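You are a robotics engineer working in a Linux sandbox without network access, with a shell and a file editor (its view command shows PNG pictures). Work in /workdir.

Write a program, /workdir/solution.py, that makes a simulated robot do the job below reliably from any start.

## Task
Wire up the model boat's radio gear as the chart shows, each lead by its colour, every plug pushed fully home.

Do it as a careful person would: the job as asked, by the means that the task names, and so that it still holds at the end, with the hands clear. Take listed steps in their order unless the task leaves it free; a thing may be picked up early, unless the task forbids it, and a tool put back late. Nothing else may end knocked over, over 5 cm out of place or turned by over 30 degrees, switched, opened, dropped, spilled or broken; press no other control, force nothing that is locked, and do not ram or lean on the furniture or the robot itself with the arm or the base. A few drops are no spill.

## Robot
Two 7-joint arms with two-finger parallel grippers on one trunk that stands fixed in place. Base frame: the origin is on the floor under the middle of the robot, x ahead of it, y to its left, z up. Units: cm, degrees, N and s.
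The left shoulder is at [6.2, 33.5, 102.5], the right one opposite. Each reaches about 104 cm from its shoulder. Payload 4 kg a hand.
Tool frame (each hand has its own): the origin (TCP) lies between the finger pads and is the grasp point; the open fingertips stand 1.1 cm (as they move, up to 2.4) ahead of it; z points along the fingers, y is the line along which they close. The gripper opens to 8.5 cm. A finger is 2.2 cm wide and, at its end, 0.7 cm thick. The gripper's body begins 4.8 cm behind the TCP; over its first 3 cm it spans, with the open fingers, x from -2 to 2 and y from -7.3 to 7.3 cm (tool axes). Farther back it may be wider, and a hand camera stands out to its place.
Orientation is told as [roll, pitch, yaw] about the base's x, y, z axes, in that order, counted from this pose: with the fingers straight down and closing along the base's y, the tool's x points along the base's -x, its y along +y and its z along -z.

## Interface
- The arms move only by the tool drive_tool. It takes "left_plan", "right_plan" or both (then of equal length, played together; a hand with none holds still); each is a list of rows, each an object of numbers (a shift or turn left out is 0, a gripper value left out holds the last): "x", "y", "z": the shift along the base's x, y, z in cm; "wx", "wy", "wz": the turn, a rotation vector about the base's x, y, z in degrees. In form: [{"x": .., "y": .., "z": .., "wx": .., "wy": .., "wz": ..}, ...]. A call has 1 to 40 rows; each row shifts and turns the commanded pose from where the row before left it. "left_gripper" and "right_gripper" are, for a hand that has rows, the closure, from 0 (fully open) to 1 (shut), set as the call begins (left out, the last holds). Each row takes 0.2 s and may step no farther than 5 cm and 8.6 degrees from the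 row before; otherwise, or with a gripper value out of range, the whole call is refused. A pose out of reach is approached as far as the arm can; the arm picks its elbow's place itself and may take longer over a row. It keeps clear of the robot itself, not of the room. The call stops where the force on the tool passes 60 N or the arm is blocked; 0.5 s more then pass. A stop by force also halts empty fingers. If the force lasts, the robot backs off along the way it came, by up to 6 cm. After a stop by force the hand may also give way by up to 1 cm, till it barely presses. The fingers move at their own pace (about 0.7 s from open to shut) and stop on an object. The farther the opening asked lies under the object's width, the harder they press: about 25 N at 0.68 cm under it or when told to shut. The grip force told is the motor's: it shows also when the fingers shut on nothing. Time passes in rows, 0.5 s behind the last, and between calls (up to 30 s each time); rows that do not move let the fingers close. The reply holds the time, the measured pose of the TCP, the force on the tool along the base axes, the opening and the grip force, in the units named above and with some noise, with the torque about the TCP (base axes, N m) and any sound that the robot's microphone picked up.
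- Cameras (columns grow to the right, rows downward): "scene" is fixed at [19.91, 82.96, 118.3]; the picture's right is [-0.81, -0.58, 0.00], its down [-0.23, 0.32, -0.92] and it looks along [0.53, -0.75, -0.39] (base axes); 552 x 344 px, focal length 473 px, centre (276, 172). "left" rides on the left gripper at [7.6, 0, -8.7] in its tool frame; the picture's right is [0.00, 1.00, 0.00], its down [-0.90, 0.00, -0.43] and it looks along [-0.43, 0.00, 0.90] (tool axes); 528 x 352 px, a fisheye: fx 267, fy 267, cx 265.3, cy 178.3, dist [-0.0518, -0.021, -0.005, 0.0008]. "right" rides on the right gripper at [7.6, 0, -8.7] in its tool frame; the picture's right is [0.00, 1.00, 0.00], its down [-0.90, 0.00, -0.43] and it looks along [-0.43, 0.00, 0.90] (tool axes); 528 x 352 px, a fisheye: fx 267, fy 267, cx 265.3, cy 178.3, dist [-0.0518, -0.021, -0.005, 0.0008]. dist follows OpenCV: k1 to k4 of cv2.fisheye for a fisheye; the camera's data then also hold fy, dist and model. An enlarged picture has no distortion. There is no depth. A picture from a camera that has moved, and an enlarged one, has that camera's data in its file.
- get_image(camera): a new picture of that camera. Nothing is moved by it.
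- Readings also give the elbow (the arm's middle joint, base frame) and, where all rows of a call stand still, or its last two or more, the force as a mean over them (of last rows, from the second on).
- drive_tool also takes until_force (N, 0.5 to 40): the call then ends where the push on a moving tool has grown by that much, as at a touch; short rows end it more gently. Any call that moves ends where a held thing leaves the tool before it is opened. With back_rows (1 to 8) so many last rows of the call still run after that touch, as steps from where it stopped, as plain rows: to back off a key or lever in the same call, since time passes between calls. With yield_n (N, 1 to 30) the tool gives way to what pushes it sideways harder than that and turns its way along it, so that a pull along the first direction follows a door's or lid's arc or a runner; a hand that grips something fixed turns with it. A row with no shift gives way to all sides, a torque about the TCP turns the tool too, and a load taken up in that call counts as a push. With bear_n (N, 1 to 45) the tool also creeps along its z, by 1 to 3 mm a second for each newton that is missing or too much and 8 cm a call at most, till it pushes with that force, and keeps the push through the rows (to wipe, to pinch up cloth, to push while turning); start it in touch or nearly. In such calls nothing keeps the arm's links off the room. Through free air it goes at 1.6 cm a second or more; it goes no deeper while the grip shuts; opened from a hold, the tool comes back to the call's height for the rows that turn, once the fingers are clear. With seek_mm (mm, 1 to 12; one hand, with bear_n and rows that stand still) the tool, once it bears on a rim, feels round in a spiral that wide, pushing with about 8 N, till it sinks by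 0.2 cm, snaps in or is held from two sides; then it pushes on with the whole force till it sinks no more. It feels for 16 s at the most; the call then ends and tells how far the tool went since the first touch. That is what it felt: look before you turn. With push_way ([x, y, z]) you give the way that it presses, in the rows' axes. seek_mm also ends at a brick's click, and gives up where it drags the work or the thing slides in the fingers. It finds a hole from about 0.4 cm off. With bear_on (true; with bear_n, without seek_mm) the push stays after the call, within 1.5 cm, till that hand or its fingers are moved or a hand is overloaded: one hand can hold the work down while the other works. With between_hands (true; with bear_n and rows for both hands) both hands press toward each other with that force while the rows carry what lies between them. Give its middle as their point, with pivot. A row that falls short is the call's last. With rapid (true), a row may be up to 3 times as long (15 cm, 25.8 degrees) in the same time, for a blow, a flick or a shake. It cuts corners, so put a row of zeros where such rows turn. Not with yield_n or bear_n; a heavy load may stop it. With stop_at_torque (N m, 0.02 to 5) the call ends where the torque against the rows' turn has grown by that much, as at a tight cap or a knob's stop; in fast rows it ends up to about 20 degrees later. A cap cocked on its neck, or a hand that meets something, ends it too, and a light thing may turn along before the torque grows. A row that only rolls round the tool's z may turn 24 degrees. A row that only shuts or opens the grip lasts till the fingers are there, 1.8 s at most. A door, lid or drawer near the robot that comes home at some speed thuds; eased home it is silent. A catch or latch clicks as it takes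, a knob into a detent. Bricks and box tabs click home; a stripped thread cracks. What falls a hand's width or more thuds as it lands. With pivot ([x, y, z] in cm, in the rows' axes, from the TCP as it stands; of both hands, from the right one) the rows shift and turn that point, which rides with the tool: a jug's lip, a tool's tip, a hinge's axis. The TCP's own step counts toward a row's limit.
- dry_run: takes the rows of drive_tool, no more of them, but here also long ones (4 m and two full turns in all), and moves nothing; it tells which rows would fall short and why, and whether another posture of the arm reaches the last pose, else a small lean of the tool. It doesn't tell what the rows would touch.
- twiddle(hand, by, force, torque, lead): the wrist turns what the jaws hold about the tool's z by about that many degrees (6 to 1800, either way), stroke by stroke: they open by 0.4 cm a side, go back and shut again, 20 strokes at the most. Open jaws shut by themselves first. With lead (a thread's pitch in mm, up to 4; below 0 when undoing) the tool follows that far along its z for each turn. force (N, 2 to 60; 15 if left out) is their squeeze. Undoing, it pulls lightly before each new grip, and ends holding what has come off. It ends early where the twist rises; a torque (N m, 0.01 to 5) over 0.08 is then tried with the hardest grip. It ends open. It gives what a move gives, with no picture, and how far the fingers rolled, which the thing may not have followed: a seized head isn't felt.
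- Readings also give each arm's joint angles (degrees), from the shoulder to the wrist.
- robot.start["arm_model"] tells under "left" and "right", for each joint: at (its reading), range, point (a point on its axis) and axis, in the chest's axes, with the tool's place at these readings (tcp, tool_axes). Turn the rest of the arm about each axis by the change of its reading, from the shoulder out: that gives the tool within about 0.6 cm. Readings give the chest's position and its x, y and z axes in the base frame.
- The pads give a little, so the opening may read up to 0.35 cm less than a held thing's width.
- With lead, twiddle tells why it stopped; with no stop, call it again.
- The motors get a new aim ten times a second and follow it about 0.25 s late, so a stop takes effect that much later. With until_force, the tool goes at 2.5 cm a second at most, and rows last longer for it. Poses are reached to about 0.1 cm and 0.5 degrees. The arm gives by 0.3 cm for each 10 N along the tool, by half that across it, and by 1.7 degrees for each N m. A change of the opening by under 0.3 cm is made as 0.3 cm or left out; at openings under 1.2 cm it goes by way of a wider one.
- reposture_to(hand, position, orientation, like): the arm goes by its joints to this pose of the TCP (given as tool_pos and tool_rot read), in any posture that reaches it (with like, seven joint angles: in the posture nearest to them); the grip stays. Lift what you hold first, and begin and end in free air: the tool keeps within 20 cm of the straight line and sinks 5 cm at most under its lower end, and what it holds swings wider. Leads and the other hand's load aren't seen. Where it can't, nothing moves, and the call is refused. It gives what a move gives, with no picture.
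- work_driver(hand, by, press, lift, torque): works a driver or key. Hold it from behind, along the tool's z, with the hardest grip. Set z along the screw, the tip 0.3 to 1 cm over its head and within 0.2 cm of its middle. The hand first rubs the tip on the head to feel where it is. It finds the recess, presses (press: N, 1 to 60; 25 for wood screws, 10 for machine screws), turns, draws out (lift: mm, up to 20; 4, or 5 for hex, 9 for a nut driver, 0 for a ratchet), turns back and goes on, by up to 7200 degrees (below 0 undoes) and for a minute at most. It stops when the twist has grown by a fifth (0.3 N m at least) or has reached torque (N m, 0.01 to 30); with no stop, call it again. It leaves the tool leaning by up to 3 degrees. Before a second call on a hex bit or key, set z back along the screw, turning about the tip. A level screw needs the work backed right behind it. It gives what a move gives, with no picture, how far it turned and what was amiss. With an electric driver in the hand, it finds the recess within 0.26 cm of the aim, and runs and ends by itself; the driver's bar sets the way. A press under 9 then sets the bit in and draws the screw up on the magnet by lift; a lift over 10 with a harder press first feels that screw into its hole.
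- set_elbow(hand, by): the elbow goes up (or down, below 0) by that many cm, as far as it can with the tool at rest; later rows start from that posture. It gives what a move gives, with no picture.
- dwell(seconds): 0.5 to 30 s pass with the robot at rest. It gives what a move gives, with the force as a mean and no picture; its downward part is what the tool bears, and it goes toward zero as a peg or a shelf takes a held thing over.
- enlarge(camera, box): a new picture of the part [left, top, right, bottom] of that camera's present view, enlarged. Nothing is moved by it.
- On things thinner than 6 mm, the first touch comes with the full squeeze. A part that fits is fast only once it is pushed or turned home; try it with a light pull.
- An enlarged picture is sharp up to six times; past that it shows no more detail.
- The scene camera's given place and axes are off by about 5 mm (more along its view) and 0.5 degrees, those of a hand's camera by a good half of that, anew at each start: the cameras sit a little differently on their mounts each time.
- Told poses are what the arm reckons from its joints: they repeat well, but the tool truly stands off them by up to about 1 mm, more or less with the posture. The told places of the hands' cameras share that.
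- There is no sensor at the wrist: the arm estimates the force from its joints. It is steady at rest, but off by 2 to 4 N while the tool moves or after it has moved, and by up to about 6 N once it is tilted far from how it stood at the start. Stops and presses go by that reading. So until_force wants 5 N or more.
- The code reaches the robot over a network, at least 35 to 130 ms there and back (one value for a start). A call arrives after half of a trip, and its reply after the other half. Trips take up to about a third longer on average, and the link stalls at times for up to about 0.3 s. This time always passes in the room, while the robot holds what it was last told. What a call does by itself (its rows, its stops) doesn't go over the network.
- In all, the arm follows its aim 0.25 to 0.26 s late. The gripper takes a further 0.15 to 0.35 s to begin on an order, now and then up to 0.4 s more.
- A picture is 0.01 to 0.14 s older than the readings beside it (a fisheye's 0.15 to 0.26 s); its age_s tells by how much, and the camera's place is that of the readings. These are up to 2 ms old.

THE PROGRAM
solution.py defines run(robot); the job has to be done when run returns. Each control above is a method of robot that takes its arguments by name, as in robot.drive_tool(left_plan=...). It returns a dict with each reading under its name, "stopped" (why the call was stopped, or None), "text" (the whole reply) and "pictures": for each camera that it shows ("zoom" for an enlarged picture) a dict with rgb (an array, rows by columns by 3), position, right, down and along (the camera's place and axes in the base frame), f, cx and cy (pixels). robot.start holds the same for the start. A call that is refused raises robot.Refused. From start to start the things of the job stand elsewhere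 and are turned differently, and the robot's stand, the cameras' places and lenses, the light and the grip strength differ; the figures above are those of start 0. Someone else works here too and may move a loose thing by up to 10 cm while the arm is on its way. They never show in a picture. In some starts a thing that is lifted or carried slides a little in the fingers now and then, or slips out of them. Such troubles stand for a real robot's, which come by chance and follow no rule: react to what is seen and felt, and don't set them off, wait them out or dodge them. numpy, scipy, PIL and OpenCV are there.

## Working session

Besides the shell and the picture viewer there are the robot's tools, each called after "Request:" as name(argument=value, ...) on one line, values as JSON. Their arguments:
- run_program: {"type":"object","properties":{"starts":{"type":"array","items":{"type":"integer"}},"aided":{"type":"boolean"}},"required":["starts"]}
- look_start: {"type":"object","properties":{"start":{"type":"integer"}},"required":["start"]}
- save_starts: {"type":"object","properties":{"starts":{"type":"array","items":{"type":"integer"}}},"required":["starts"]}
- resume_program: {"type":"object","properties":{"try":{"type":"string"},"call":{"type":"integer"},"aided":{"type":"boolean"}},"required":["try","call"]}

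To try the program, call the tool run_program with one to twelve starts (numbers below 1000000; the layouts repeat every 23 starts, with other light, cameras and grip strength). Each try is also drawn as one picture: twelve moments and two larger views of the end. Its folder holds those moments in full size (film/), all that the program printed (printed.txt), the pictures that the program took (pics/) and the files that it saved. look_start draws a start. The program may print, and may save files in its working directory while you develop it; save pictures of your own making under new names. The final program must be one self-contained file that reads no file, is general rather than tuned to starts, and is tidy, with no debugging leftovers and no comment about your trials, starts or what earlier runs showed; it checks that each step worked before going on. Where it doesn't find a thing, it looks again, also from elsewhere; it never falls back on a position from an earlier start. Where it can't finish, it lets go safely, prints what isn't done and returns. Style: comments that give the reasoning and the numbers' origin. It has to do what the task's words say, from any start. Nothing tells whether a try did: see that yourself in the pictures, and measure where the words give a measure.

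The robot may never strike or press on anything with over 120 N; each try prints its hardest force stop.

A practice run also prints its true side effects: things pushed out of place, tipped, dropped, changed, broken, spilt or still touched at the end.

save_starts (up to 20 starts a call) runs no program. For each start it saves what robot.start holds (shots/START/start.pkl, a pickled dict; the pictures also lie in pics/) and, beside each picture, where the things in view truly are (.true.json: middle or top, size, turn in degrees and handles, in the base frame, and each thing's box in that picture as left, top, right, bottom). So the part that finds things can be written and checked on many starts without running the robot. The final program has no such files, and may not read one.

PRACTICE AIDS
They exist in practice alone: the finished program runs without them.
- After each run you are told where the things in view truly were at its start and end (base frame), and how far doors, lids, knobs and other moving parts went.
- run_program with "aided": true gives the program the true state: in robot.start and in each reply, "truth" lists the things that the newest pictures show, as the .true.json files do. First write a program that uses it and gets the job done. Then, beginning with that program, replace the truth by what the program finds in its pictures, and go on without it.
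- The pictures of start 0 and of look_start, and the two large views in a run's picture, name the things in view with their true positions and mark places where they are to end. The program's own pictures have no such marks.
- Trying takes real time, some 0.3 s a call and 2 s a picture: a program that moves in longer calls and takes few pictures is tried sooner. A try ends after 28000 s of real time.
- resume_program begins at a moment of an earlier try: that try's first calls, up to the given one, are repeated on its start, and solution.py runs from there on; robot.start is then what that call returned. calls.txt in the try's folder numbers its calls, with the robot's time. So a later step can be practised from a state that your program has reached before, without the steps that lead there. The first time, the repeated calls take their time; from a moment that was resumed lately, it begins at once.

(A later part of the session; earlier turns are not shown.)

```bash
cd /workdir; wc -l src/*.py; cat src/a_head.py src/d_arms.py
```

```text
  145 src/a_head.py
  198 src/b_view.py
  260 src/c_plugs.py
  178 src/d_arms.py
   35 src/dbg.py
  188 src/e_plan.py
  489 src/f_job.py
   18 src/t_cal.py
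   58 src/t_exp.py
   19 src/t_run.py
 1588 total
"""Wire the model boat's radio gear: six leads, twelve plugs, twelve upright sockets.

The plugs lie flat and the sockets face up.  A hand therefore takes a plug from
above, with its camera on the cord's side, and swings forward by a right angle: the
pin then points down and the camera sees pin and socket between the fingers.

Units: cm, degrees, N.  Places are in the base frame unless said otherwise.
"""
import cv2
import numpy as np
from scipy.optimize import least_squares
from scipy.spatial import cKDTree
from scipy.spatial.transform import Rotation

# ---------------------------------------------------------------- the gear

# The wiring chart, row by row.
CHART = {
    "red": ("BATTERY OUT", "FUSE IN"),
    "orange": ("FUSE OUT", "CONTROLLER POWER"),
    "blue": ("CONTROLLER MOTOR", "MOTOR IN"),
    "yellow": ("RECEIVER SPEED", "CONTROLLER SIGNAL"),
    "green": ("RECEIVER RUDDER", "SERVO IN"),
    "white": ("RECEIVER LIGHT", "MAST LIGHT IN"),
}
POWER_LEADS = ("red", "orange", "blue")  # thick, short pins; the others have thin, long ones

# Hue of each coloured lead and how far it may stray, in degrees.  Orange and yellow are narrow
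# because the board's wood (40) lies between them.
HUES = {"red": (1, 9), "orange": (25, 8), "yellow": (51, 7), "green": (128, 14), "blue": (221, 14)}
# A plug, measured in close pictures: a barrel, with a strain relief behind it and a pin before it.
BARREL_RADIUS, BARREL_HALF, RELIEF_END = 0.65, 1.3, 2.3
PIN_LENGTH = {True: 1.0, False: 1.4}  # power, signal
PIN_RIMS = {True: ((2.14, 0.27), (2.27, 0.2)), False: ((2.57, 0.16), (2.77, 0.05))}  # place and radius where its taper begins and ends
# Share of a plug's outline that has to show: where one is expected, with a cord on it, by itself.
PLUG_SEEN, PLUG_LIKELY, PLUG_SURE = 0.3, 0.42, 0.75
CORD_LENGTH = 28.0
SLACK_REACH = 20.0  # this far from its plugged-in mate a plug is neither pulled nor pushed by the stiff cord
# The force reading is off by up to 4 N in motion: a touch has to be more, a bump in free air much more.
TOUCH, BUMP = 7.0, 14.0
# A plug snaps home at about 20 N.  The barrel slides in the fingers at about 29 N; on its shoulder they can push harder.
GRIP_PUSH, SHOULDER_PUSH = 23.0, 33.0

# The board's own frame has its origin on the table under MOTOR IN, y along the row of
# sockets toward the battery and x toward the back.  Its measures are triangulated from
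# close pictures.  Sockets: y, height of the rim.
SOCKETS = {
    "BATTERY OUT": (34.35, 4.4), "FUSE IN": (26.9, 3.9), "FUSE OUT": (22.5, 3.9),
    "CONTROLLER POWER": (16.2, 3.9), "CONTROLLER MOTOR": (11.8, 3.9),
    "CONTROLLER SIGNAL": (7.4, 3.9), "MOTOR IN": (0.0, 4.4), "RECEIVER SPEED": (-7.5, 3.6),
    "RECEIVER RUDDER": (-11.9, 3.6), "RECEIVER LIGHT": (-16.3, 3.6),
    "SERVO IN": (-23.6, 4.2), "MAST LIGHT IN": (-32.1, 3.9),
}
LEAD_OF = {socket: colour for colour, pair in CHART.items() for socket in pair}
# Modules: middle y, half width, height, hue (None for the black and the grey one).
MODULES = [(34.35, 3.2, 4.3, 221), (24.7, 4.3, 3.8, 2), (11.8, 6.5, 3.8, None), (0.0, 3.2, 4.3, None),
           (-11.9, 6.5, 3.5, 150), (-23.6, 3.2, 4.1, 275), (-32.1, 3.2, 3.8, 22)]
MODULE_X = (-2.8, 4.2)
# All that stands on the table here, as boxes: x from, to, y from, to, height.
FIXTURES = [(*MODULE_X, y - half, y + half, top) for y, half, top, _ in MODULES] + [
    (-3.3, 7.8, -36.6, 38.8, 1.1),    # the board itself
    (3.6, 8.4, -1.8, 1.8, 5.0),       # motor and propeller
    (4.2, 5.0, -17.7, -16.9, 10.0),   # aerial
    (3.6, 7.6, -24.4, -22.8, 5.4),    # rudder
    (4.5, 6.1, -32.9, -31.3, 8.6)]    # mast lamp
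CHART_FOOT, CHART_HALF, CHART_SLOPE = 29.3, 22.0, 1.73  # it leans back by 30 degrees
HOLE_RADIUS = {True: 0.325, False: 0.235}  # to the bright ring; power, signal

# ---------------------------------------------------------------- the hand

HANDS = ("left", "right")
SIDE = {"left": 1, "right": -1}
UP = np.array([0.0, 0.0, 1.0])
CAMERA_AT = np.array([7.6, 0.0, -8.7])  # tool frame
CAMERA_ALONG = np.array([-0.22, 0.0, 0.975])  # to the middle of the picture's part above the fingers
# Parts of a hand's picture: all above the fingers, a plug just ahead of them, a plug in them.
WIDE_BOX, CLOSE_BOX, HAND_BOX = [145, 0, 385, 240], [185, 110, 345, 270], [205, 175, 325, 295]
FINGERTIP, PAD_HALF = 2.4, 1.1  # the nearly shut fingers' end ahead of the TCP, and half their width
WRIST_TO_TCP = 31.0  # from the arm model
ARM_LENGTH = 72.8    # shoulder to wrist is 73.5 when stretched; keep a little bend
ARM_FOLDED = 25.2    # shoulder to wrist with the elbow at its end
YAW_RANGE = 168.0    # about the arm's bearing; the last joint ends at 175
WIDEST_REACH = 55.0  # across from its shoulder, at which a hand can still come square at a socket
APPROACH_GAP = 2.5
GRIP_BEHIND = 0.35   # the pads' middle behind the barrel's: leaves 0.5 cm of it free below them
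DEEPEST = 0.9        # the fingertips go no farther than this past a plug's axis
CARRY_HEIGHT = 13.3  # over the table: the pin clears the aerial
GIVE = 0.047         # cm for each N by which the arm gives at the fingertips
# Tilts of the fingers toward the pin.  Under 6 degrees the hand would meet the table's edge when it is at
# a socket; over 26 the fingers hide the plug from the camera.  Most plugs lie too far off for such a
# tilt.  Down to -16 the pads still cover the barrel, which can then be swivelled in them.
BEST_TILT, GOOD_TILT, LEAST_TILT = 15.0, (6.0, 26.0), -16.0
# What it costs to take a plug at each tilt: nothing, a swivel, or laying it down nearer and starting over.
TILT_COST = {14: 0, 10: 0.5, 18: 1, 22: 3, 4: 5, 0: 5, -4: 5.5, -8: 6, -12: 7, -15: 8,
             -20: 18, -24: 19, -28: 20, -32: 22, 30: 22}
UPRIGHT = 88.5       # a plug's pitch over its socket: a push tips the hand by the rest


def unit(v):
    return v / np.linalg.norm(v, axis=-1, keepdims=True)


def wrap(angle):
    return (angle + 180.0) % 360.0 - 180.0


def heading(angle):
    """Level unit vector(s) at this angle from the x axis."""
    a = np.radians(angle)
    return np.stack([np.cos(a), np.sin(a), np.zeros_like(a)], -1)


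def bearing(v):
    return np.degrees(np.arctan2(v[..., 1], v[..., 0]))


def ramp(x, low, high):
    return np.clip((x - low) / (high - low), 0.0, 1.0)


def lattice(*axes):
    """All combinations of these values, one to a row."""
    return np.stack(np.meshgrid(*axes), -1).reshape(-1, len(axes))


def tool_axes(yaw, lean):
    """Tool axes (columns) with the jaws closing level.

    At lean 0 the fingers point down and the camera stands out toward `yaw`;
    at lean 90 the fingers point toward `yaw` and the camera is on top.
    """
    ahead, a = heading(yaw), np.radians(lean)
    x = np.cos(a) * ahead + np.sin(a) * UP
    z = np.sin(a) * ahead - np.cos(a) * UP
    return np.stack([x, np.cross(z, x), z], 1)


def closure(gap):
    """Gripper value for an opening: it reads 8.5 at 0, 0.77 at 0.9, and is linear between."""
    return float(np.interp(gap, [0.0, 0.77, 1.68, 4.27, 8.5], [1.0, 0.9, 0.8, 0.5, 0.0]))


class Setback(Exception):
    """A step did not work out; the job goes on from a fresh look."""



# ---------------------------------------------------------------- moving

class Arms:
    """The robot's controls, with the latest readings.

    A pose is (TCP, yaw, lean), see tool_axes.  Yaw is not wrapped: it counts from the posture
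    in which the last joint is in the middle of its range, so a move never winds it past its end.
    """

    def __init__(self, robot):
        self.robot = robot
        self.reading = dict(robot.start)
        self.mounts = dict.fromkeys(HANDS, np.zeros(6))
        self.gains = dict.fromkeys(HANDS, np.ones(3, np.float32))
        self.heard = set()
        self.shoulder, self.yaw = {}, {}
        chest, chest_axes = np.array(self.reading["chest position"]), np.array(self.reading["chest axes"])
        for hand in HANDS:
            model = robot.start["arm_model"][hand]
            self.shoulder[hand] = chest + np.array(model["point"][1]) @ chest_axes
            # With the fingers down the last joint's axis is upright, and it adds to the yaw.
            self.yaw[hand] = model["at"][6] * np.sign(model["axis"][6][2])
            self.yaw[hand] = self.pose(hand)[1]
        self.first = {h: (View(robot.start["pictures"][h]), self.tcp(h), self.axes(h)) for h in HANDS}

    def call(self, control, **arguments):
        try:
            reply = getattr(self.robot, control)(**arguments)
        except self.robot.Refused as refusal:
            raise Setback(f"{control} was refused: {refusal}")
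        self.reading.update(reply)
        self.heard |= {sound for line in reply["text"].splitlines() if line.startswith("heard:") for sound in ("snap", "pop") if sound in line}
        for hand in HANDS:
            self.yaw[hand] = self.pose(hand)[1]
        trace(control, arguments, reply)  #DBG
        return reply

    def tcp(self, hand):
        return np.array(self.reading[hand + "_tool_pos"], float)

    def axes(self, hand):
        turn = Rotation.from_euler("xyz", self.reading[hand + "_tool_rot"], degrees=True)
        return turn.as_matrix() @ np.diag([-1.0, 1.0, -1.0])

    def gap(self, hand):
        return self.reading[hand + "_finger_gap"]

    def force(self, hand):
        return np.array(self.reading[hand + "_force"], float)

    def joints(self, hand):
        return self.reading[hand + "_joint angles"]

    def pose(self, hand):
        axes = self.axes(hand)
        yaw = self.yaw[hand] + wrap(bearing(axes[:, 1]) + 90 - self.yaw[hand])
        return self.tcp(hand), yaw, np.degrees(np.arctan2(axes[:, 2] @ heading(yaw), -axes[2, 2]))

    def outward(self, hand, point):
        """The bearing of a point from the shoulder."""
        return bearing(point - self.shoulder[hand])

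    def stretch(self, hand, pose):
        """How far the wrist is from the shoulder in this pose."""
        return np.linalg.norm(pose[0] - WRIST_TO_TCP * tool_axes(*pose[1:])[:, 2] - self.shoulder[hand])

    def within_reach(self, hand, tips, axes):
        """These tool axes, tipped about the fingertips toward the shoulder if the arm is too short."""
        way, length = tips - self.shoulder[hand], WRIST_TO_TCP + FINGERTIP
        far = np.linalg.norm(way)
        widest = np.arccos(np.clip((far ** 2 + length ** 2 - ARM_LENGTH ** 2) / (2 * far * length), -1, 1))
        excess = np.arccos(axes[:, 2] @ way / far) - widest
        return axes if excess <= 0 else Rotation.from_rotvec(excess * unit(np.cross(axes[:, 2], way))).as_matrix() @ axes

    def unfolded(self, hand, tips, yaw, lean, side):
        """This yaw, turned to that side of the arm as far as it takes to keep the elbow off its end."""
        for _ in range(40):
            if np.linalg.norm(tips - (WRIST_TO_TCP + FINGERTIP) * tool_axes(yaw, lean)[:, 2] - self.shoulder[hand]) < ARM_FOLDED:
                yaw += side
        return yaw

    def rows(self, hand, poses, step):
        """Rows through these poses, on which the fingertips go along straight lines."""
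        rows = []
        last, at, axes = self.pose(hand), self.tcp(hand), self.axes(hand)
        side = 1 if poses[-1][1] + last[1] > 2 * self.outward(hand, at) else -1
        for pose in poses:
            ends = [np.r_[p[0] + FINGERTIP * tool_axes(*p[1:])[:, 2], p[1:]] for p in (last, pose)]
            span = ends[1] - ends[0]
            count = int(max(1, np.ceil(np.linalg.norm(span[:3]) / step), np.ceil(np.linalg.norm(span[3:]) / 7.0)))
            for k in range(1, count + 1):
                now = ends[0] + span * k / count
                next_axes = self.within_reach(hand, now[:3], tool_axes(self.unfolded(hand, now[:3], *now[3:], side), now[4]))
                next_at = now[:3] - FINGERTIP * next_axes[:, 2]
                row = np.r_[next_at - at, Rotation.from_matrix(next_axes @ axes.T).as_rotvec(degrees=True)]
                parts = int(np.linalg.norm(row[3:]) / 8.5) + 1  # a row may turn by 8.6 degrees at most
                rows += [row / parts] * parts
                at, axes = next_at, next_axes
            last = pose
        return rows

    def move(self, paths, gap=None, step=3.0, **options):
        """Drive the hands along their paths ({hand: poses}); returns why it stopped, or None.

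        Two still rows at the end let the hand come to rest, since a picture is up to 0.26 s old.
        """
        plans = {hand: self.rows(hand, poses, step) for hand, poses in paths.items()}
        length = max(map(len, plans.values())) + 2
        for first in range(0, length, 40):
            arguments = {hand + "_plan": plan((rows + [()] * length)[first:min(first + 40, length)])
                         for hand, rows in plans.items()}
            if gap is not None:
                arguments.update({hand + "_gripper": closure(gap) for hand in plans})
            stopped = self.call("drive_tool", **arguments, **options)["stopped"]
            if stopped:
                return stopped
        return None

    def is_at(self, hand, pose):
        tips = [at + FINGERTIP * tool_axes(yaw, lean)[:, 2] for at, yaw, lean in (self.pose(hand), pose)]
        return np.linalg.norm(tips[0] - tips[1]) < 1.0

    def go(self, hand, *poses, **options):
        """Move one hand through free air, and see that it arrived."""
        stopped = self.move({hand: poses}, **options)
        if stopped or not self.is_at(hand, poses[-1]):
            raise Setback(f"the {hand} hand did not get there ({stopped or 'out of reach'})")

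    def step(self, hand, rows, **options):
        """Plain rows.  They go on from the pose last commanded, which under a load is not the one measured."""
        return self.call("drive_tool", **{hand + "_plan": plan(rows)}, **options)["stopped"]

    def grip(self, hand, gap):
        self.step(hand, [()], **{hand + "_gripper": closure(gap)})

    def settle_posture(self, hand):
        """With the fingers down in free air: get the elbow up and neither shoulder nor wrist flipped.

        From any other posture the swing to the sockets runs a joint into its end.
        """
        joints = self.joints(hand)
        if joints[1] < 0 or abs(joints[2]) > 110 or abs(joints[4]) > 100 or joints[5] < 0:
            self.call("reposture_to", hand=hand, position=self.reading[hand + "_tool_pos"],
                      orientation=self.reading[hand + "_tool_rot"],
                      like=[0, 30, 0, 80, 0, 70, float(np.clip(-SIDE[hand] * self.yaw[hand], -150, 150))])

    def picture(self, hand, box=None):
        reply = self.call("get_image", camera=hand) if box is None else self.call("enlarge", camera=hand, box=box)
        view = View(reply["pictures"][hand if box is None else "zoom"], self.mounts[hand])
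        view.gain = self.gains[hand]
        return view

    def picture_of(self, hand, spot, half):
        """An enlarged picture that shows about `half` to each side of `spot`."""
        view, at, axes = self.first[hand]
        spot = at + axes @ ((spot - self.tcp(hand)) @ self.axes(hand))  # as if the hand were still there
        size = min(view.focal[0] * np.arctan(half / np.linalg.norm(spot - view.at)), 170)
        middle = np.clip(view.project(spot), size + 1, np.array(view.rgb.shape[1::-1]) - size - 1)
        return self.picture(hand, [int(v) for v in (*(middle - size), *(middle + size))])


def plan(rows):
    return [dict(zip(("x", "y", "z", "wx", "wy", "wz"), map(float, row))) for row in rows]


def looking_at(target, distance, yaw, lean):
    """The pose from which a hand's camera has `target` in the middle of what the fingers leave free."""
    return target - tool_axes(yaw, lean) @ (CAMERA_AT + distance * CAMERA_ALONG), yaw, lean


def raised(pose, by):
    return pose[0] + by * UP, pose[1], pose[2]


def drawn_back(pose, by):
    return pose[0] - by * tool_axes(*pose[1:])[:, 2], pose[1], pose[2]
```

```bash
cd /workdir; cat src/e_plan.py; cat src/t_run.py src/dbg.py; cat build.sh ev.sh seg.sh
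```

```text
# ---------------------------------------------------------------- planning

def hand_points(gap):
    """Points all over the hand, too close for the aerial to pass between, in the tool frame."""
    points = []
    for z in np.arange(FINGERTIP, -8.0, -0.7):
        width = np.interp(z, [-6.7, -2.0, 0.0, 1.4, FINGERTIP], [7.2, gap / 2 + 3.6, gap / 2 + 1.4, gap / 2 + 1.1, gap / 2 + 0.7])
        half = PAD_HALF if z > -1.4 else 2.0
        inner = gap / 2 if z > -4.8 else 0.4
        points += [(x, sign * y, z) for x in np.linspace(-half, half, int(2.5 * half) + 1) for sign in (-1, 1)
                   for y in np.linspace(inner, width, int(1.2 * (width - inner)) + 2)]
    points += [(*(4.0 * heading(a)[:2]), z) for a in np.arange(0.0, 360, 24) for z in np.arange(-8.0, -32, -2)]
    for x, z in (((6, 9.4), (-8.2, -11.6)), ((3.5, 7.3), (-14, -17)), ((-6, -3), (-8.3, -12))):  # camera and housings
        points += [(a, b, c) for a in np.linspace(*x, 3) for b in (-2.2, -1.1, 0, 1.1, 2.2) for c in np.linspace(*z, 3)]
    return np.array(points)


OPEN_HAND, SHUT_HAND = hand_points(APPROACH_GAP), hand_points(2 * BARREL_RADIUS)


class Hold:
    """A plug in the tool frame: the middle of its barrel, and its tilt.

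    At tilt 0 the plug lies square to the fingers; above 0 they lean toward the pin.
    """

    def __init__(self, at, tilt):
        self.at, self.tilt = np.array(at, float), tilt
        self.pin = np.array([-np.cos(np.radians(tilt)), 0.0, np.sin(np.radians(tilt))])
        self.ahead = self.at[0] / self.pin[0]  # of the pads' middle, about which the plug can swivel
        self.pivot = self.at - self.ahead * self.pin

    @staticmethod
    def of(plug, pose):
        """The hold that closing the jaws in this pose gives: they centre and align the plug."""
        return Hold((plug.at - pose[0]) @ tool_axes(*pose[1:]) * [1, 0, 1], plug.pitch - pose[2])

    def swivelled(self, tilt):
        return Hold(self.pivot + self.ahead * Hold(self.at, tilt).pin, tilt)

    def pose(self, at, yaw, pitch):
        """The hand's pose that has the plug's middle at `at`."""
        return at - tool_axes(yaw, pitch - self.tilt) @ self.at, yaw, pitch - self.tilt

    def tip(self, colour, pose):
        """Where the pin's tip is with the hand in this pose."""
        return pose[0] + tool_axes(*pose[1:]) @ (self.at + (BARREL_HALF + PIN_LENGTH[colour in POWER_LEADS]) * self.pin)

    def on_tip(self, colour, tip, yaw, lean):
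        """The hand's pose that has the pin's tip at `tip`."""
        return tip - self.tip(colour, (0.0, yaw, lean)), yaw, lean

    def is_firm(self):
        """Enough barrel is in the pads, and enough stands out for them to stay clear of the module."""
        free = BARREL_HALF - (np.array([-PAD_HALF, 0, FINGERTIP]) - self.at) @ self.pin
        return 0.12 < free < 1.3 and self.pivot[2] < FINGERTIP - 0.1


class Planner:
    """Chooses grasps, places to swivel a plug or lay it down, and the way to hold it over a socket."""

    def __init__(self, arms, board, filled):
        self.arms, self.board, self.filled = arms, board, filled
        self.loose = []  # the plugs last seen lying about

    def boxes(self, but=None):
        """All plugs except `but`, as boxes like the fixtures."""
        boxes = [(-0.65, 0.65, y - 0.65, y + 0.65, top + BARREL_HALF + RELIEF_END) for y, top in map(SOCKETS.get, self.filled)]
        return boxes + [(x - 0.55, x + 0.55, y - 0.55, y + 0.55, z + BARREL_RADIUS) for plug in self.loose
                        if but is None or np.linalg.norm(plug.at - but.at) > 1.0
                        for t in (-0.8, 0, 0.8) for x, y, z in [self.board.to_board(plug.at + t * plug.pin)]]

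    def room(self, pose, but=None, points=OPEN_HAND):
        """The least distance of the hand from anything but the table, on its last 5 cm to this pose."""
        axes = tool_axes(*pose[1:])
        points = np.concatenate([pose[0] + 0.2 * UP + points @ axes.T - by * axes[:, 2] for by in (0.0, 2.3, 5.0)])
        low = points[:, 2] < self.board.table + 12  # higher up there is only the chart
        return min(self.board.clearance(points[low], self.boxes(but)).min(initial=9.0), self.board.off_chart(points).min())

    def hold(self, plug, tilt, aside=0.0):
        """The deepest hold at this tilt that what the plug lies on allows."""
        lean = np.radians(plug.pitch - tilt)
        height = plug.at[2] + GRIP_BEHIND * np.sin(np.radians(plug.pitch)) - self.board.floor(plug.at) - 0.04
        beyond = np.clip((height - PAD_HALF * abs(np.sin(lean))) / max(np.cos(lean), 0.3), 0.0, DEEPEST)
        return Hold(np.array([0.0, aside, FINGERTIP - beyond]) + GRIP_BEHIND * Hold(np.zeros(3), tilt).pin, tilt)

    def grasp(self, hand, plug, hold):
        """The hand's pose for this hold, with the yaw inside the last joint's range."""
        outward = self.arms.outward(hand, plug.at)
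        return hold.pose(plug.at, outward + np.clip(wrap(plug.yaw - outward), -YAW_RANGE, YAW_RANGE), plug.pitch)

    def reaches(self, hand, pose):
        return abs(pose[2]) < 55 and ARM_FOLDED < self.arms.stretch(hand, pose) < ARM_LENGTH - 0.2

    def best_hold(self, hand, plug, costs=TILT_COST, asides=(0.0, -0.45, 0.45, -0.85, 0.85, -1.25, 1.25)):
        """The cheapest hold that the hand can take, and its cost; no hold if there is none.

        Next to an obstacle the plug is taken off the middle of the jaws.  More than 0.45 cm off, a
        finger has to come down beside it first and then shove it over.
        """
        best = np.inf, None
        for cost, tilt, aside in sorted((cost + 9 * aside ** 2, tilt, aside) for tilt, cost in costs.items() for aside in asides):
            if cost >= best[0]:
                break
            hold = self.hold(plug, tilt, aside)
            pose = self.grasp(hand, plug, hold)
            if self.reaches(hand, pose):
                room = self.room(pose, plug)
                if abs(aside) > 0.5 and room > 0.15:
                    room = min(room, self.room(raised(self.grasp(hand, plug, self.hold(plug, tilt, np.sign(aside) * 0.45)), 1.2), plug))
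                cost += 16 * max(0.0, 0.55 - room)
                if room > 0.15 and cost < best[0]:
                    best = cost, hold
        return best

    def wall(self, hand, colour, hold, near):
        """Where on a module's back face to swivel a plug: the place for its pin's tip, the hand's yaw and its lean.

        The steeper the plug stands, the better the wall's push turns it; but the more the hand leans,
        the nearer it comes to the plugs that are already in.
        """
        places = []
        for middle, half, top, _ in MODULES:
            for y in np.arange(middle - half + 0.9, middle + half - 0.8, 0.7):
                tip = self.board.to_base([MODULE_X[1], y, top - 0.9])
                if self.board.clearance(tip + 1.6 * self.board.axes[:, 0]) > 1.0:
                    places += [(abs(y - near) + 0.1 * abs(yaw - 0.6 * self.arms.outward(hand, tip)) + 0.35 * abs(lean + hold.tilt - 46),
                                tip, self.board.yaw + yaw, lean) for yaw in (-18, 0, 18) for lean in (40, 46, 52, 58)]
        best = np.inf, None
        for cost, tip, yaw, lean in sorted(places, key=lambda place: place[0]):
            if cost >= best[0]:
                break
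            poses = [hold.on_tip(colour, tip + 1.2 * heading(yaw), yaw, lean), hold.swivelled(BEST_TILT + 6).on_tip(colour, tip, yaw, lean)]
            if ARM_FOLDED + 1 < self.arms.stretch(hand, raised(poses[1], 3.0)) and self.arms.stretch(hand, poses[0]) < ARM_LENGTH - 1:
                room = min(self.room(raised(pose, -0.2), points=SHUT_HAND) for pose in poses)
                cost += 14 * max(0.0, 0.7 - room)
                if room > 0.15 and cost < best[0]:
                    best = cost, (tip, yaw, lean)
        if best[1] is None:
            raise Setback("there is no room to turn the plug in the fingers")
        return best[1]

    def open_place(self, plug, anchor, cords, fits):
        """The plug as it should be laid down: on bare table, easy to take, and where its cord leaves it in peace.

        `anchor` is the tail of its plugged-in mate, if any; `fits` tells whether the hand can put it there.
        """
        y = self.board.to_board(plug.at if anchor is None else anchor)[1]
        options = []
        for at in self.board.to_base(lattice(np.arange(11.5, 21, 1.5), y + np.arange(-20.0, 21, 2), BARREL_RADIUS)):
            natural = plug.yaw if anchor is None else bearing(anchor - at)
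            for turn in (-30, 0, 30):
                laid = Plug(plug.colour, [*at, natural + turn, 0.0])
                moved = np.linalg.norm(at - plug.at)
                pull = 0.0 if anchor is None else abs(np.linalg.norm((anchor - at)[:2]) - SLACK_REACH)
                crowd = max([0.0] + [5 - np.linalg.norm(p.at - at) for p in self.loose if np.linalg.norm(p.at - plug.at) > 1.0])
                taking = min([40] + [TILT_COST[tilt] for tilt in (14, 0, -8, -15) for hand in HANDS
                                     if self.reaches(hand, self.grasp(hand, laid, self.hold(laid, tilt + 3)))])
                options.append((0.4 * moved + 4 * max(0.0, 3 - moved) + 1.5 * pull + 4 * crowd + taking + 0.06 * abs(turn)
                                + 30 * clutter(laid, cords, True), laid))
        for _, laid in sorted(options, key=lambda option: option[0])[:60]:
            if fits(laid) and any(self.best_hold(hand, laid)[0] < 12 for hand in HANDS):
                return laid
        raise Setback(f"there is no free place for the {plug.colour} plug")

    def socket_yaw(self, hand, socket, hold):
        """From which side to hold the plug over a socket: clear of its neighbours, the elbow not folded up."""
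        top = self.board.socket(socket)

        def cost(yaw):
            seated = hold.pose(top + BARREL_HALF * UP, yaw, 90.0)
            folded = max(0.0, ARM_FOLDED + 2.5 - self.arms.stretch(hand, raised(seated, 7.0)))
            x, y, z = self.board.to_board(seated[0] + OPEN_HAND @ tool_axes(*seated[1:]).T).T
            beside = min([9.0] + [np.hypot(x, y - SOCKETS[s][0]).min() - BARREL_RADIUS for s in self.filled if s != socket])
            return 10 * folded + 60 * max(0.0, 0.7 - beside) + 0.2 * abs(yaw - 0.6 * self.arms.outward(hand, top))

        return min(self.board.yaw + np.arange(-28.0, 29.0, 4.0), key=cost)


def clutter(plug, cords, with_middle=False):
    """Share of the patches where the fingertips come down (and where the plug is to lie) that a cord crosses."""
    offsets = lattice([-0.6, 0.35, 1.3], [-1.9, -1.3, 1.3, 1.9])
    if with_middle:
        offsets = np.r_[offsets, lattice(np.linspace(-2.4, 2.0, 6), [0.0])]
    spots = plug.at + offsets[:, :1] * heading(plug.yaw) + offsets[:, 1:] * heading(plug.yaw + 90)
    return np.mean(cords.query(spots[:, :2])[0] < 0.33)
def run(robot):
    job = Job(robot)
    job.get_bearings()
    for lap in range(2):
      for colour in ("orange", "red", "green", "yellow", "blue", "white"):
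        setbacks = 0
        for attempt in range(6):
            if all(s in job.filled for s in CHART[colour]) or setbacks == 2:
                break
            try:
                job.connect(colour, 0.2 if attempt + 2 * lap < 3 else 1)
            except Setback as e:
                note("SETBACK", e)
                setbacks += 1
                job.recover()
            if "pop" in job.arms.heard:
                note("POP"); job.arms.heard.discard("pop")
    job.park(HANDS)
    print(len(job.filled), round(job.arms.reading["clock"]), round(_time.time() - _T0))

# ======================================================================= development only
import pickle as _pickle, time as _time
_LOG = open("log.txt", "w")
_N = [0]
_T0 = _time.time()
np.set_printoptions(precision=2, suppress=True, linewidth=220)
def note(*a):
    print(f"[{_N[0]}]", *a, file=_LOG, flush=True)
def keep(name, obj):
    _pickle.dump(obj, open(f"k{_N[0]:03d}_{name}.pkl", "wb"))
def trace(control, arguments, reply):
    _N[0] += 1
    if reply.get("truth") is not None: _TRUTH[0] = reply["truth"]
    if control in ("get_image", "enlarge"):
        return
    if control == "dwell": print(f"  <{_N[0]}> dwell", file=_LOG)
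    for h in HANDS:
        if h + "_plan" in arguments or arguments.get("hand") == h:
            extra = [l for l in reply["text"].splitlines() if l.startswith(("heard", "the "))]
            print(f"  <{_N[0]}> {reply['clock']} {control[:5]} {h[0]} n={len(arguments.get(h + '_plan', []))}", reply[h + "_tool_pos"], reply[h + "_tool_rot"], "F", reply[h + "_force"], "g", reply[h + "_finger_gap"], reply[h + "_finger_force"],
                  "J", [int(j) for j in reply[h + "_joint angles"]], "el", int(reply[h + "_elbow"][2]), (reply["stopped"] or "")[:90], extra or "", file=_LOG, flush=True)
_TRUTH = [[]]
def truth_of(colour):
    t = _TRUTH[0]
    t = t.get("things", t) if isinstance(t, dict) else t
    return [(x["centre"], x.get("yaw"), x.get("tilt")) for x in t if x["name"] == colour + " plug"]
def truth_hold(colour, pose):
    axes = tool_axes(*pose[1:]); out = ""
    for c, yaw, tilt in truth_of(colour):
        if np.linalg.norm(c - pose[0]) < 4 and tilt is not None:
            t = 90 - tilt; pitch = min((t, -t, 180 - t), key=lambda p: abs(p - pose[2] - 3))
            h = Hold((np.array(c) - pose[0]) @ axes, pitch - pose[2])
            out += f"TRUE {h.at + (0.1 if colour not in POWER_LEADS else 0) * 0 * h.pin} {h.tilt:.1f}"
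    return out
#!/bin/bash
# build.sh tailfile : development build
cd /workdir; cat src/[a-z]_*.py 2>/dev/null >/dev/null
cat $(ls src/[a-s]_*.py) src/dbg.py $1 > solution.py; python3 -m py_compile solution.py
#!/bin/bash
# ev.sh run : events
grep -v '^  <' runs/$1/log.txt | grep -E "CONNECT|SETBACK|FETCH|NEARER|UNSEEN|POP|flipped|trouble|pinch|shoulder|INSPECT" | sed 's/\[(\[.*//; s/   */ /g; s/\[ /[/g' | cut -c1-${2:-125}
#!/bin/bash
# seg.sh run from to [width]: log between call numbers, compact
awk -v a=$2 -v b=$3 '{match($0,/[0-9]+/); n=substr($0,RSTART,RLENGTH)+0; if(n>=a&&n<=b)print}' runs/$1/log.txt | grep -v "^\[[0-9]*\]    \(red\|orange\|blue\|yellow\|green\|white\) " | sed -E 's/ J \[.*\] el [0-9]*//; s/> [0-9.]+ drive /> /; s/stopped in row [0-9]+ \([a-z]+ hand\): (the force on the tool changed.*)?/STOP /; s/ +/ /g; s/\[ /[/g; s/, /,/g' | cut -c1-${4:-130}
```

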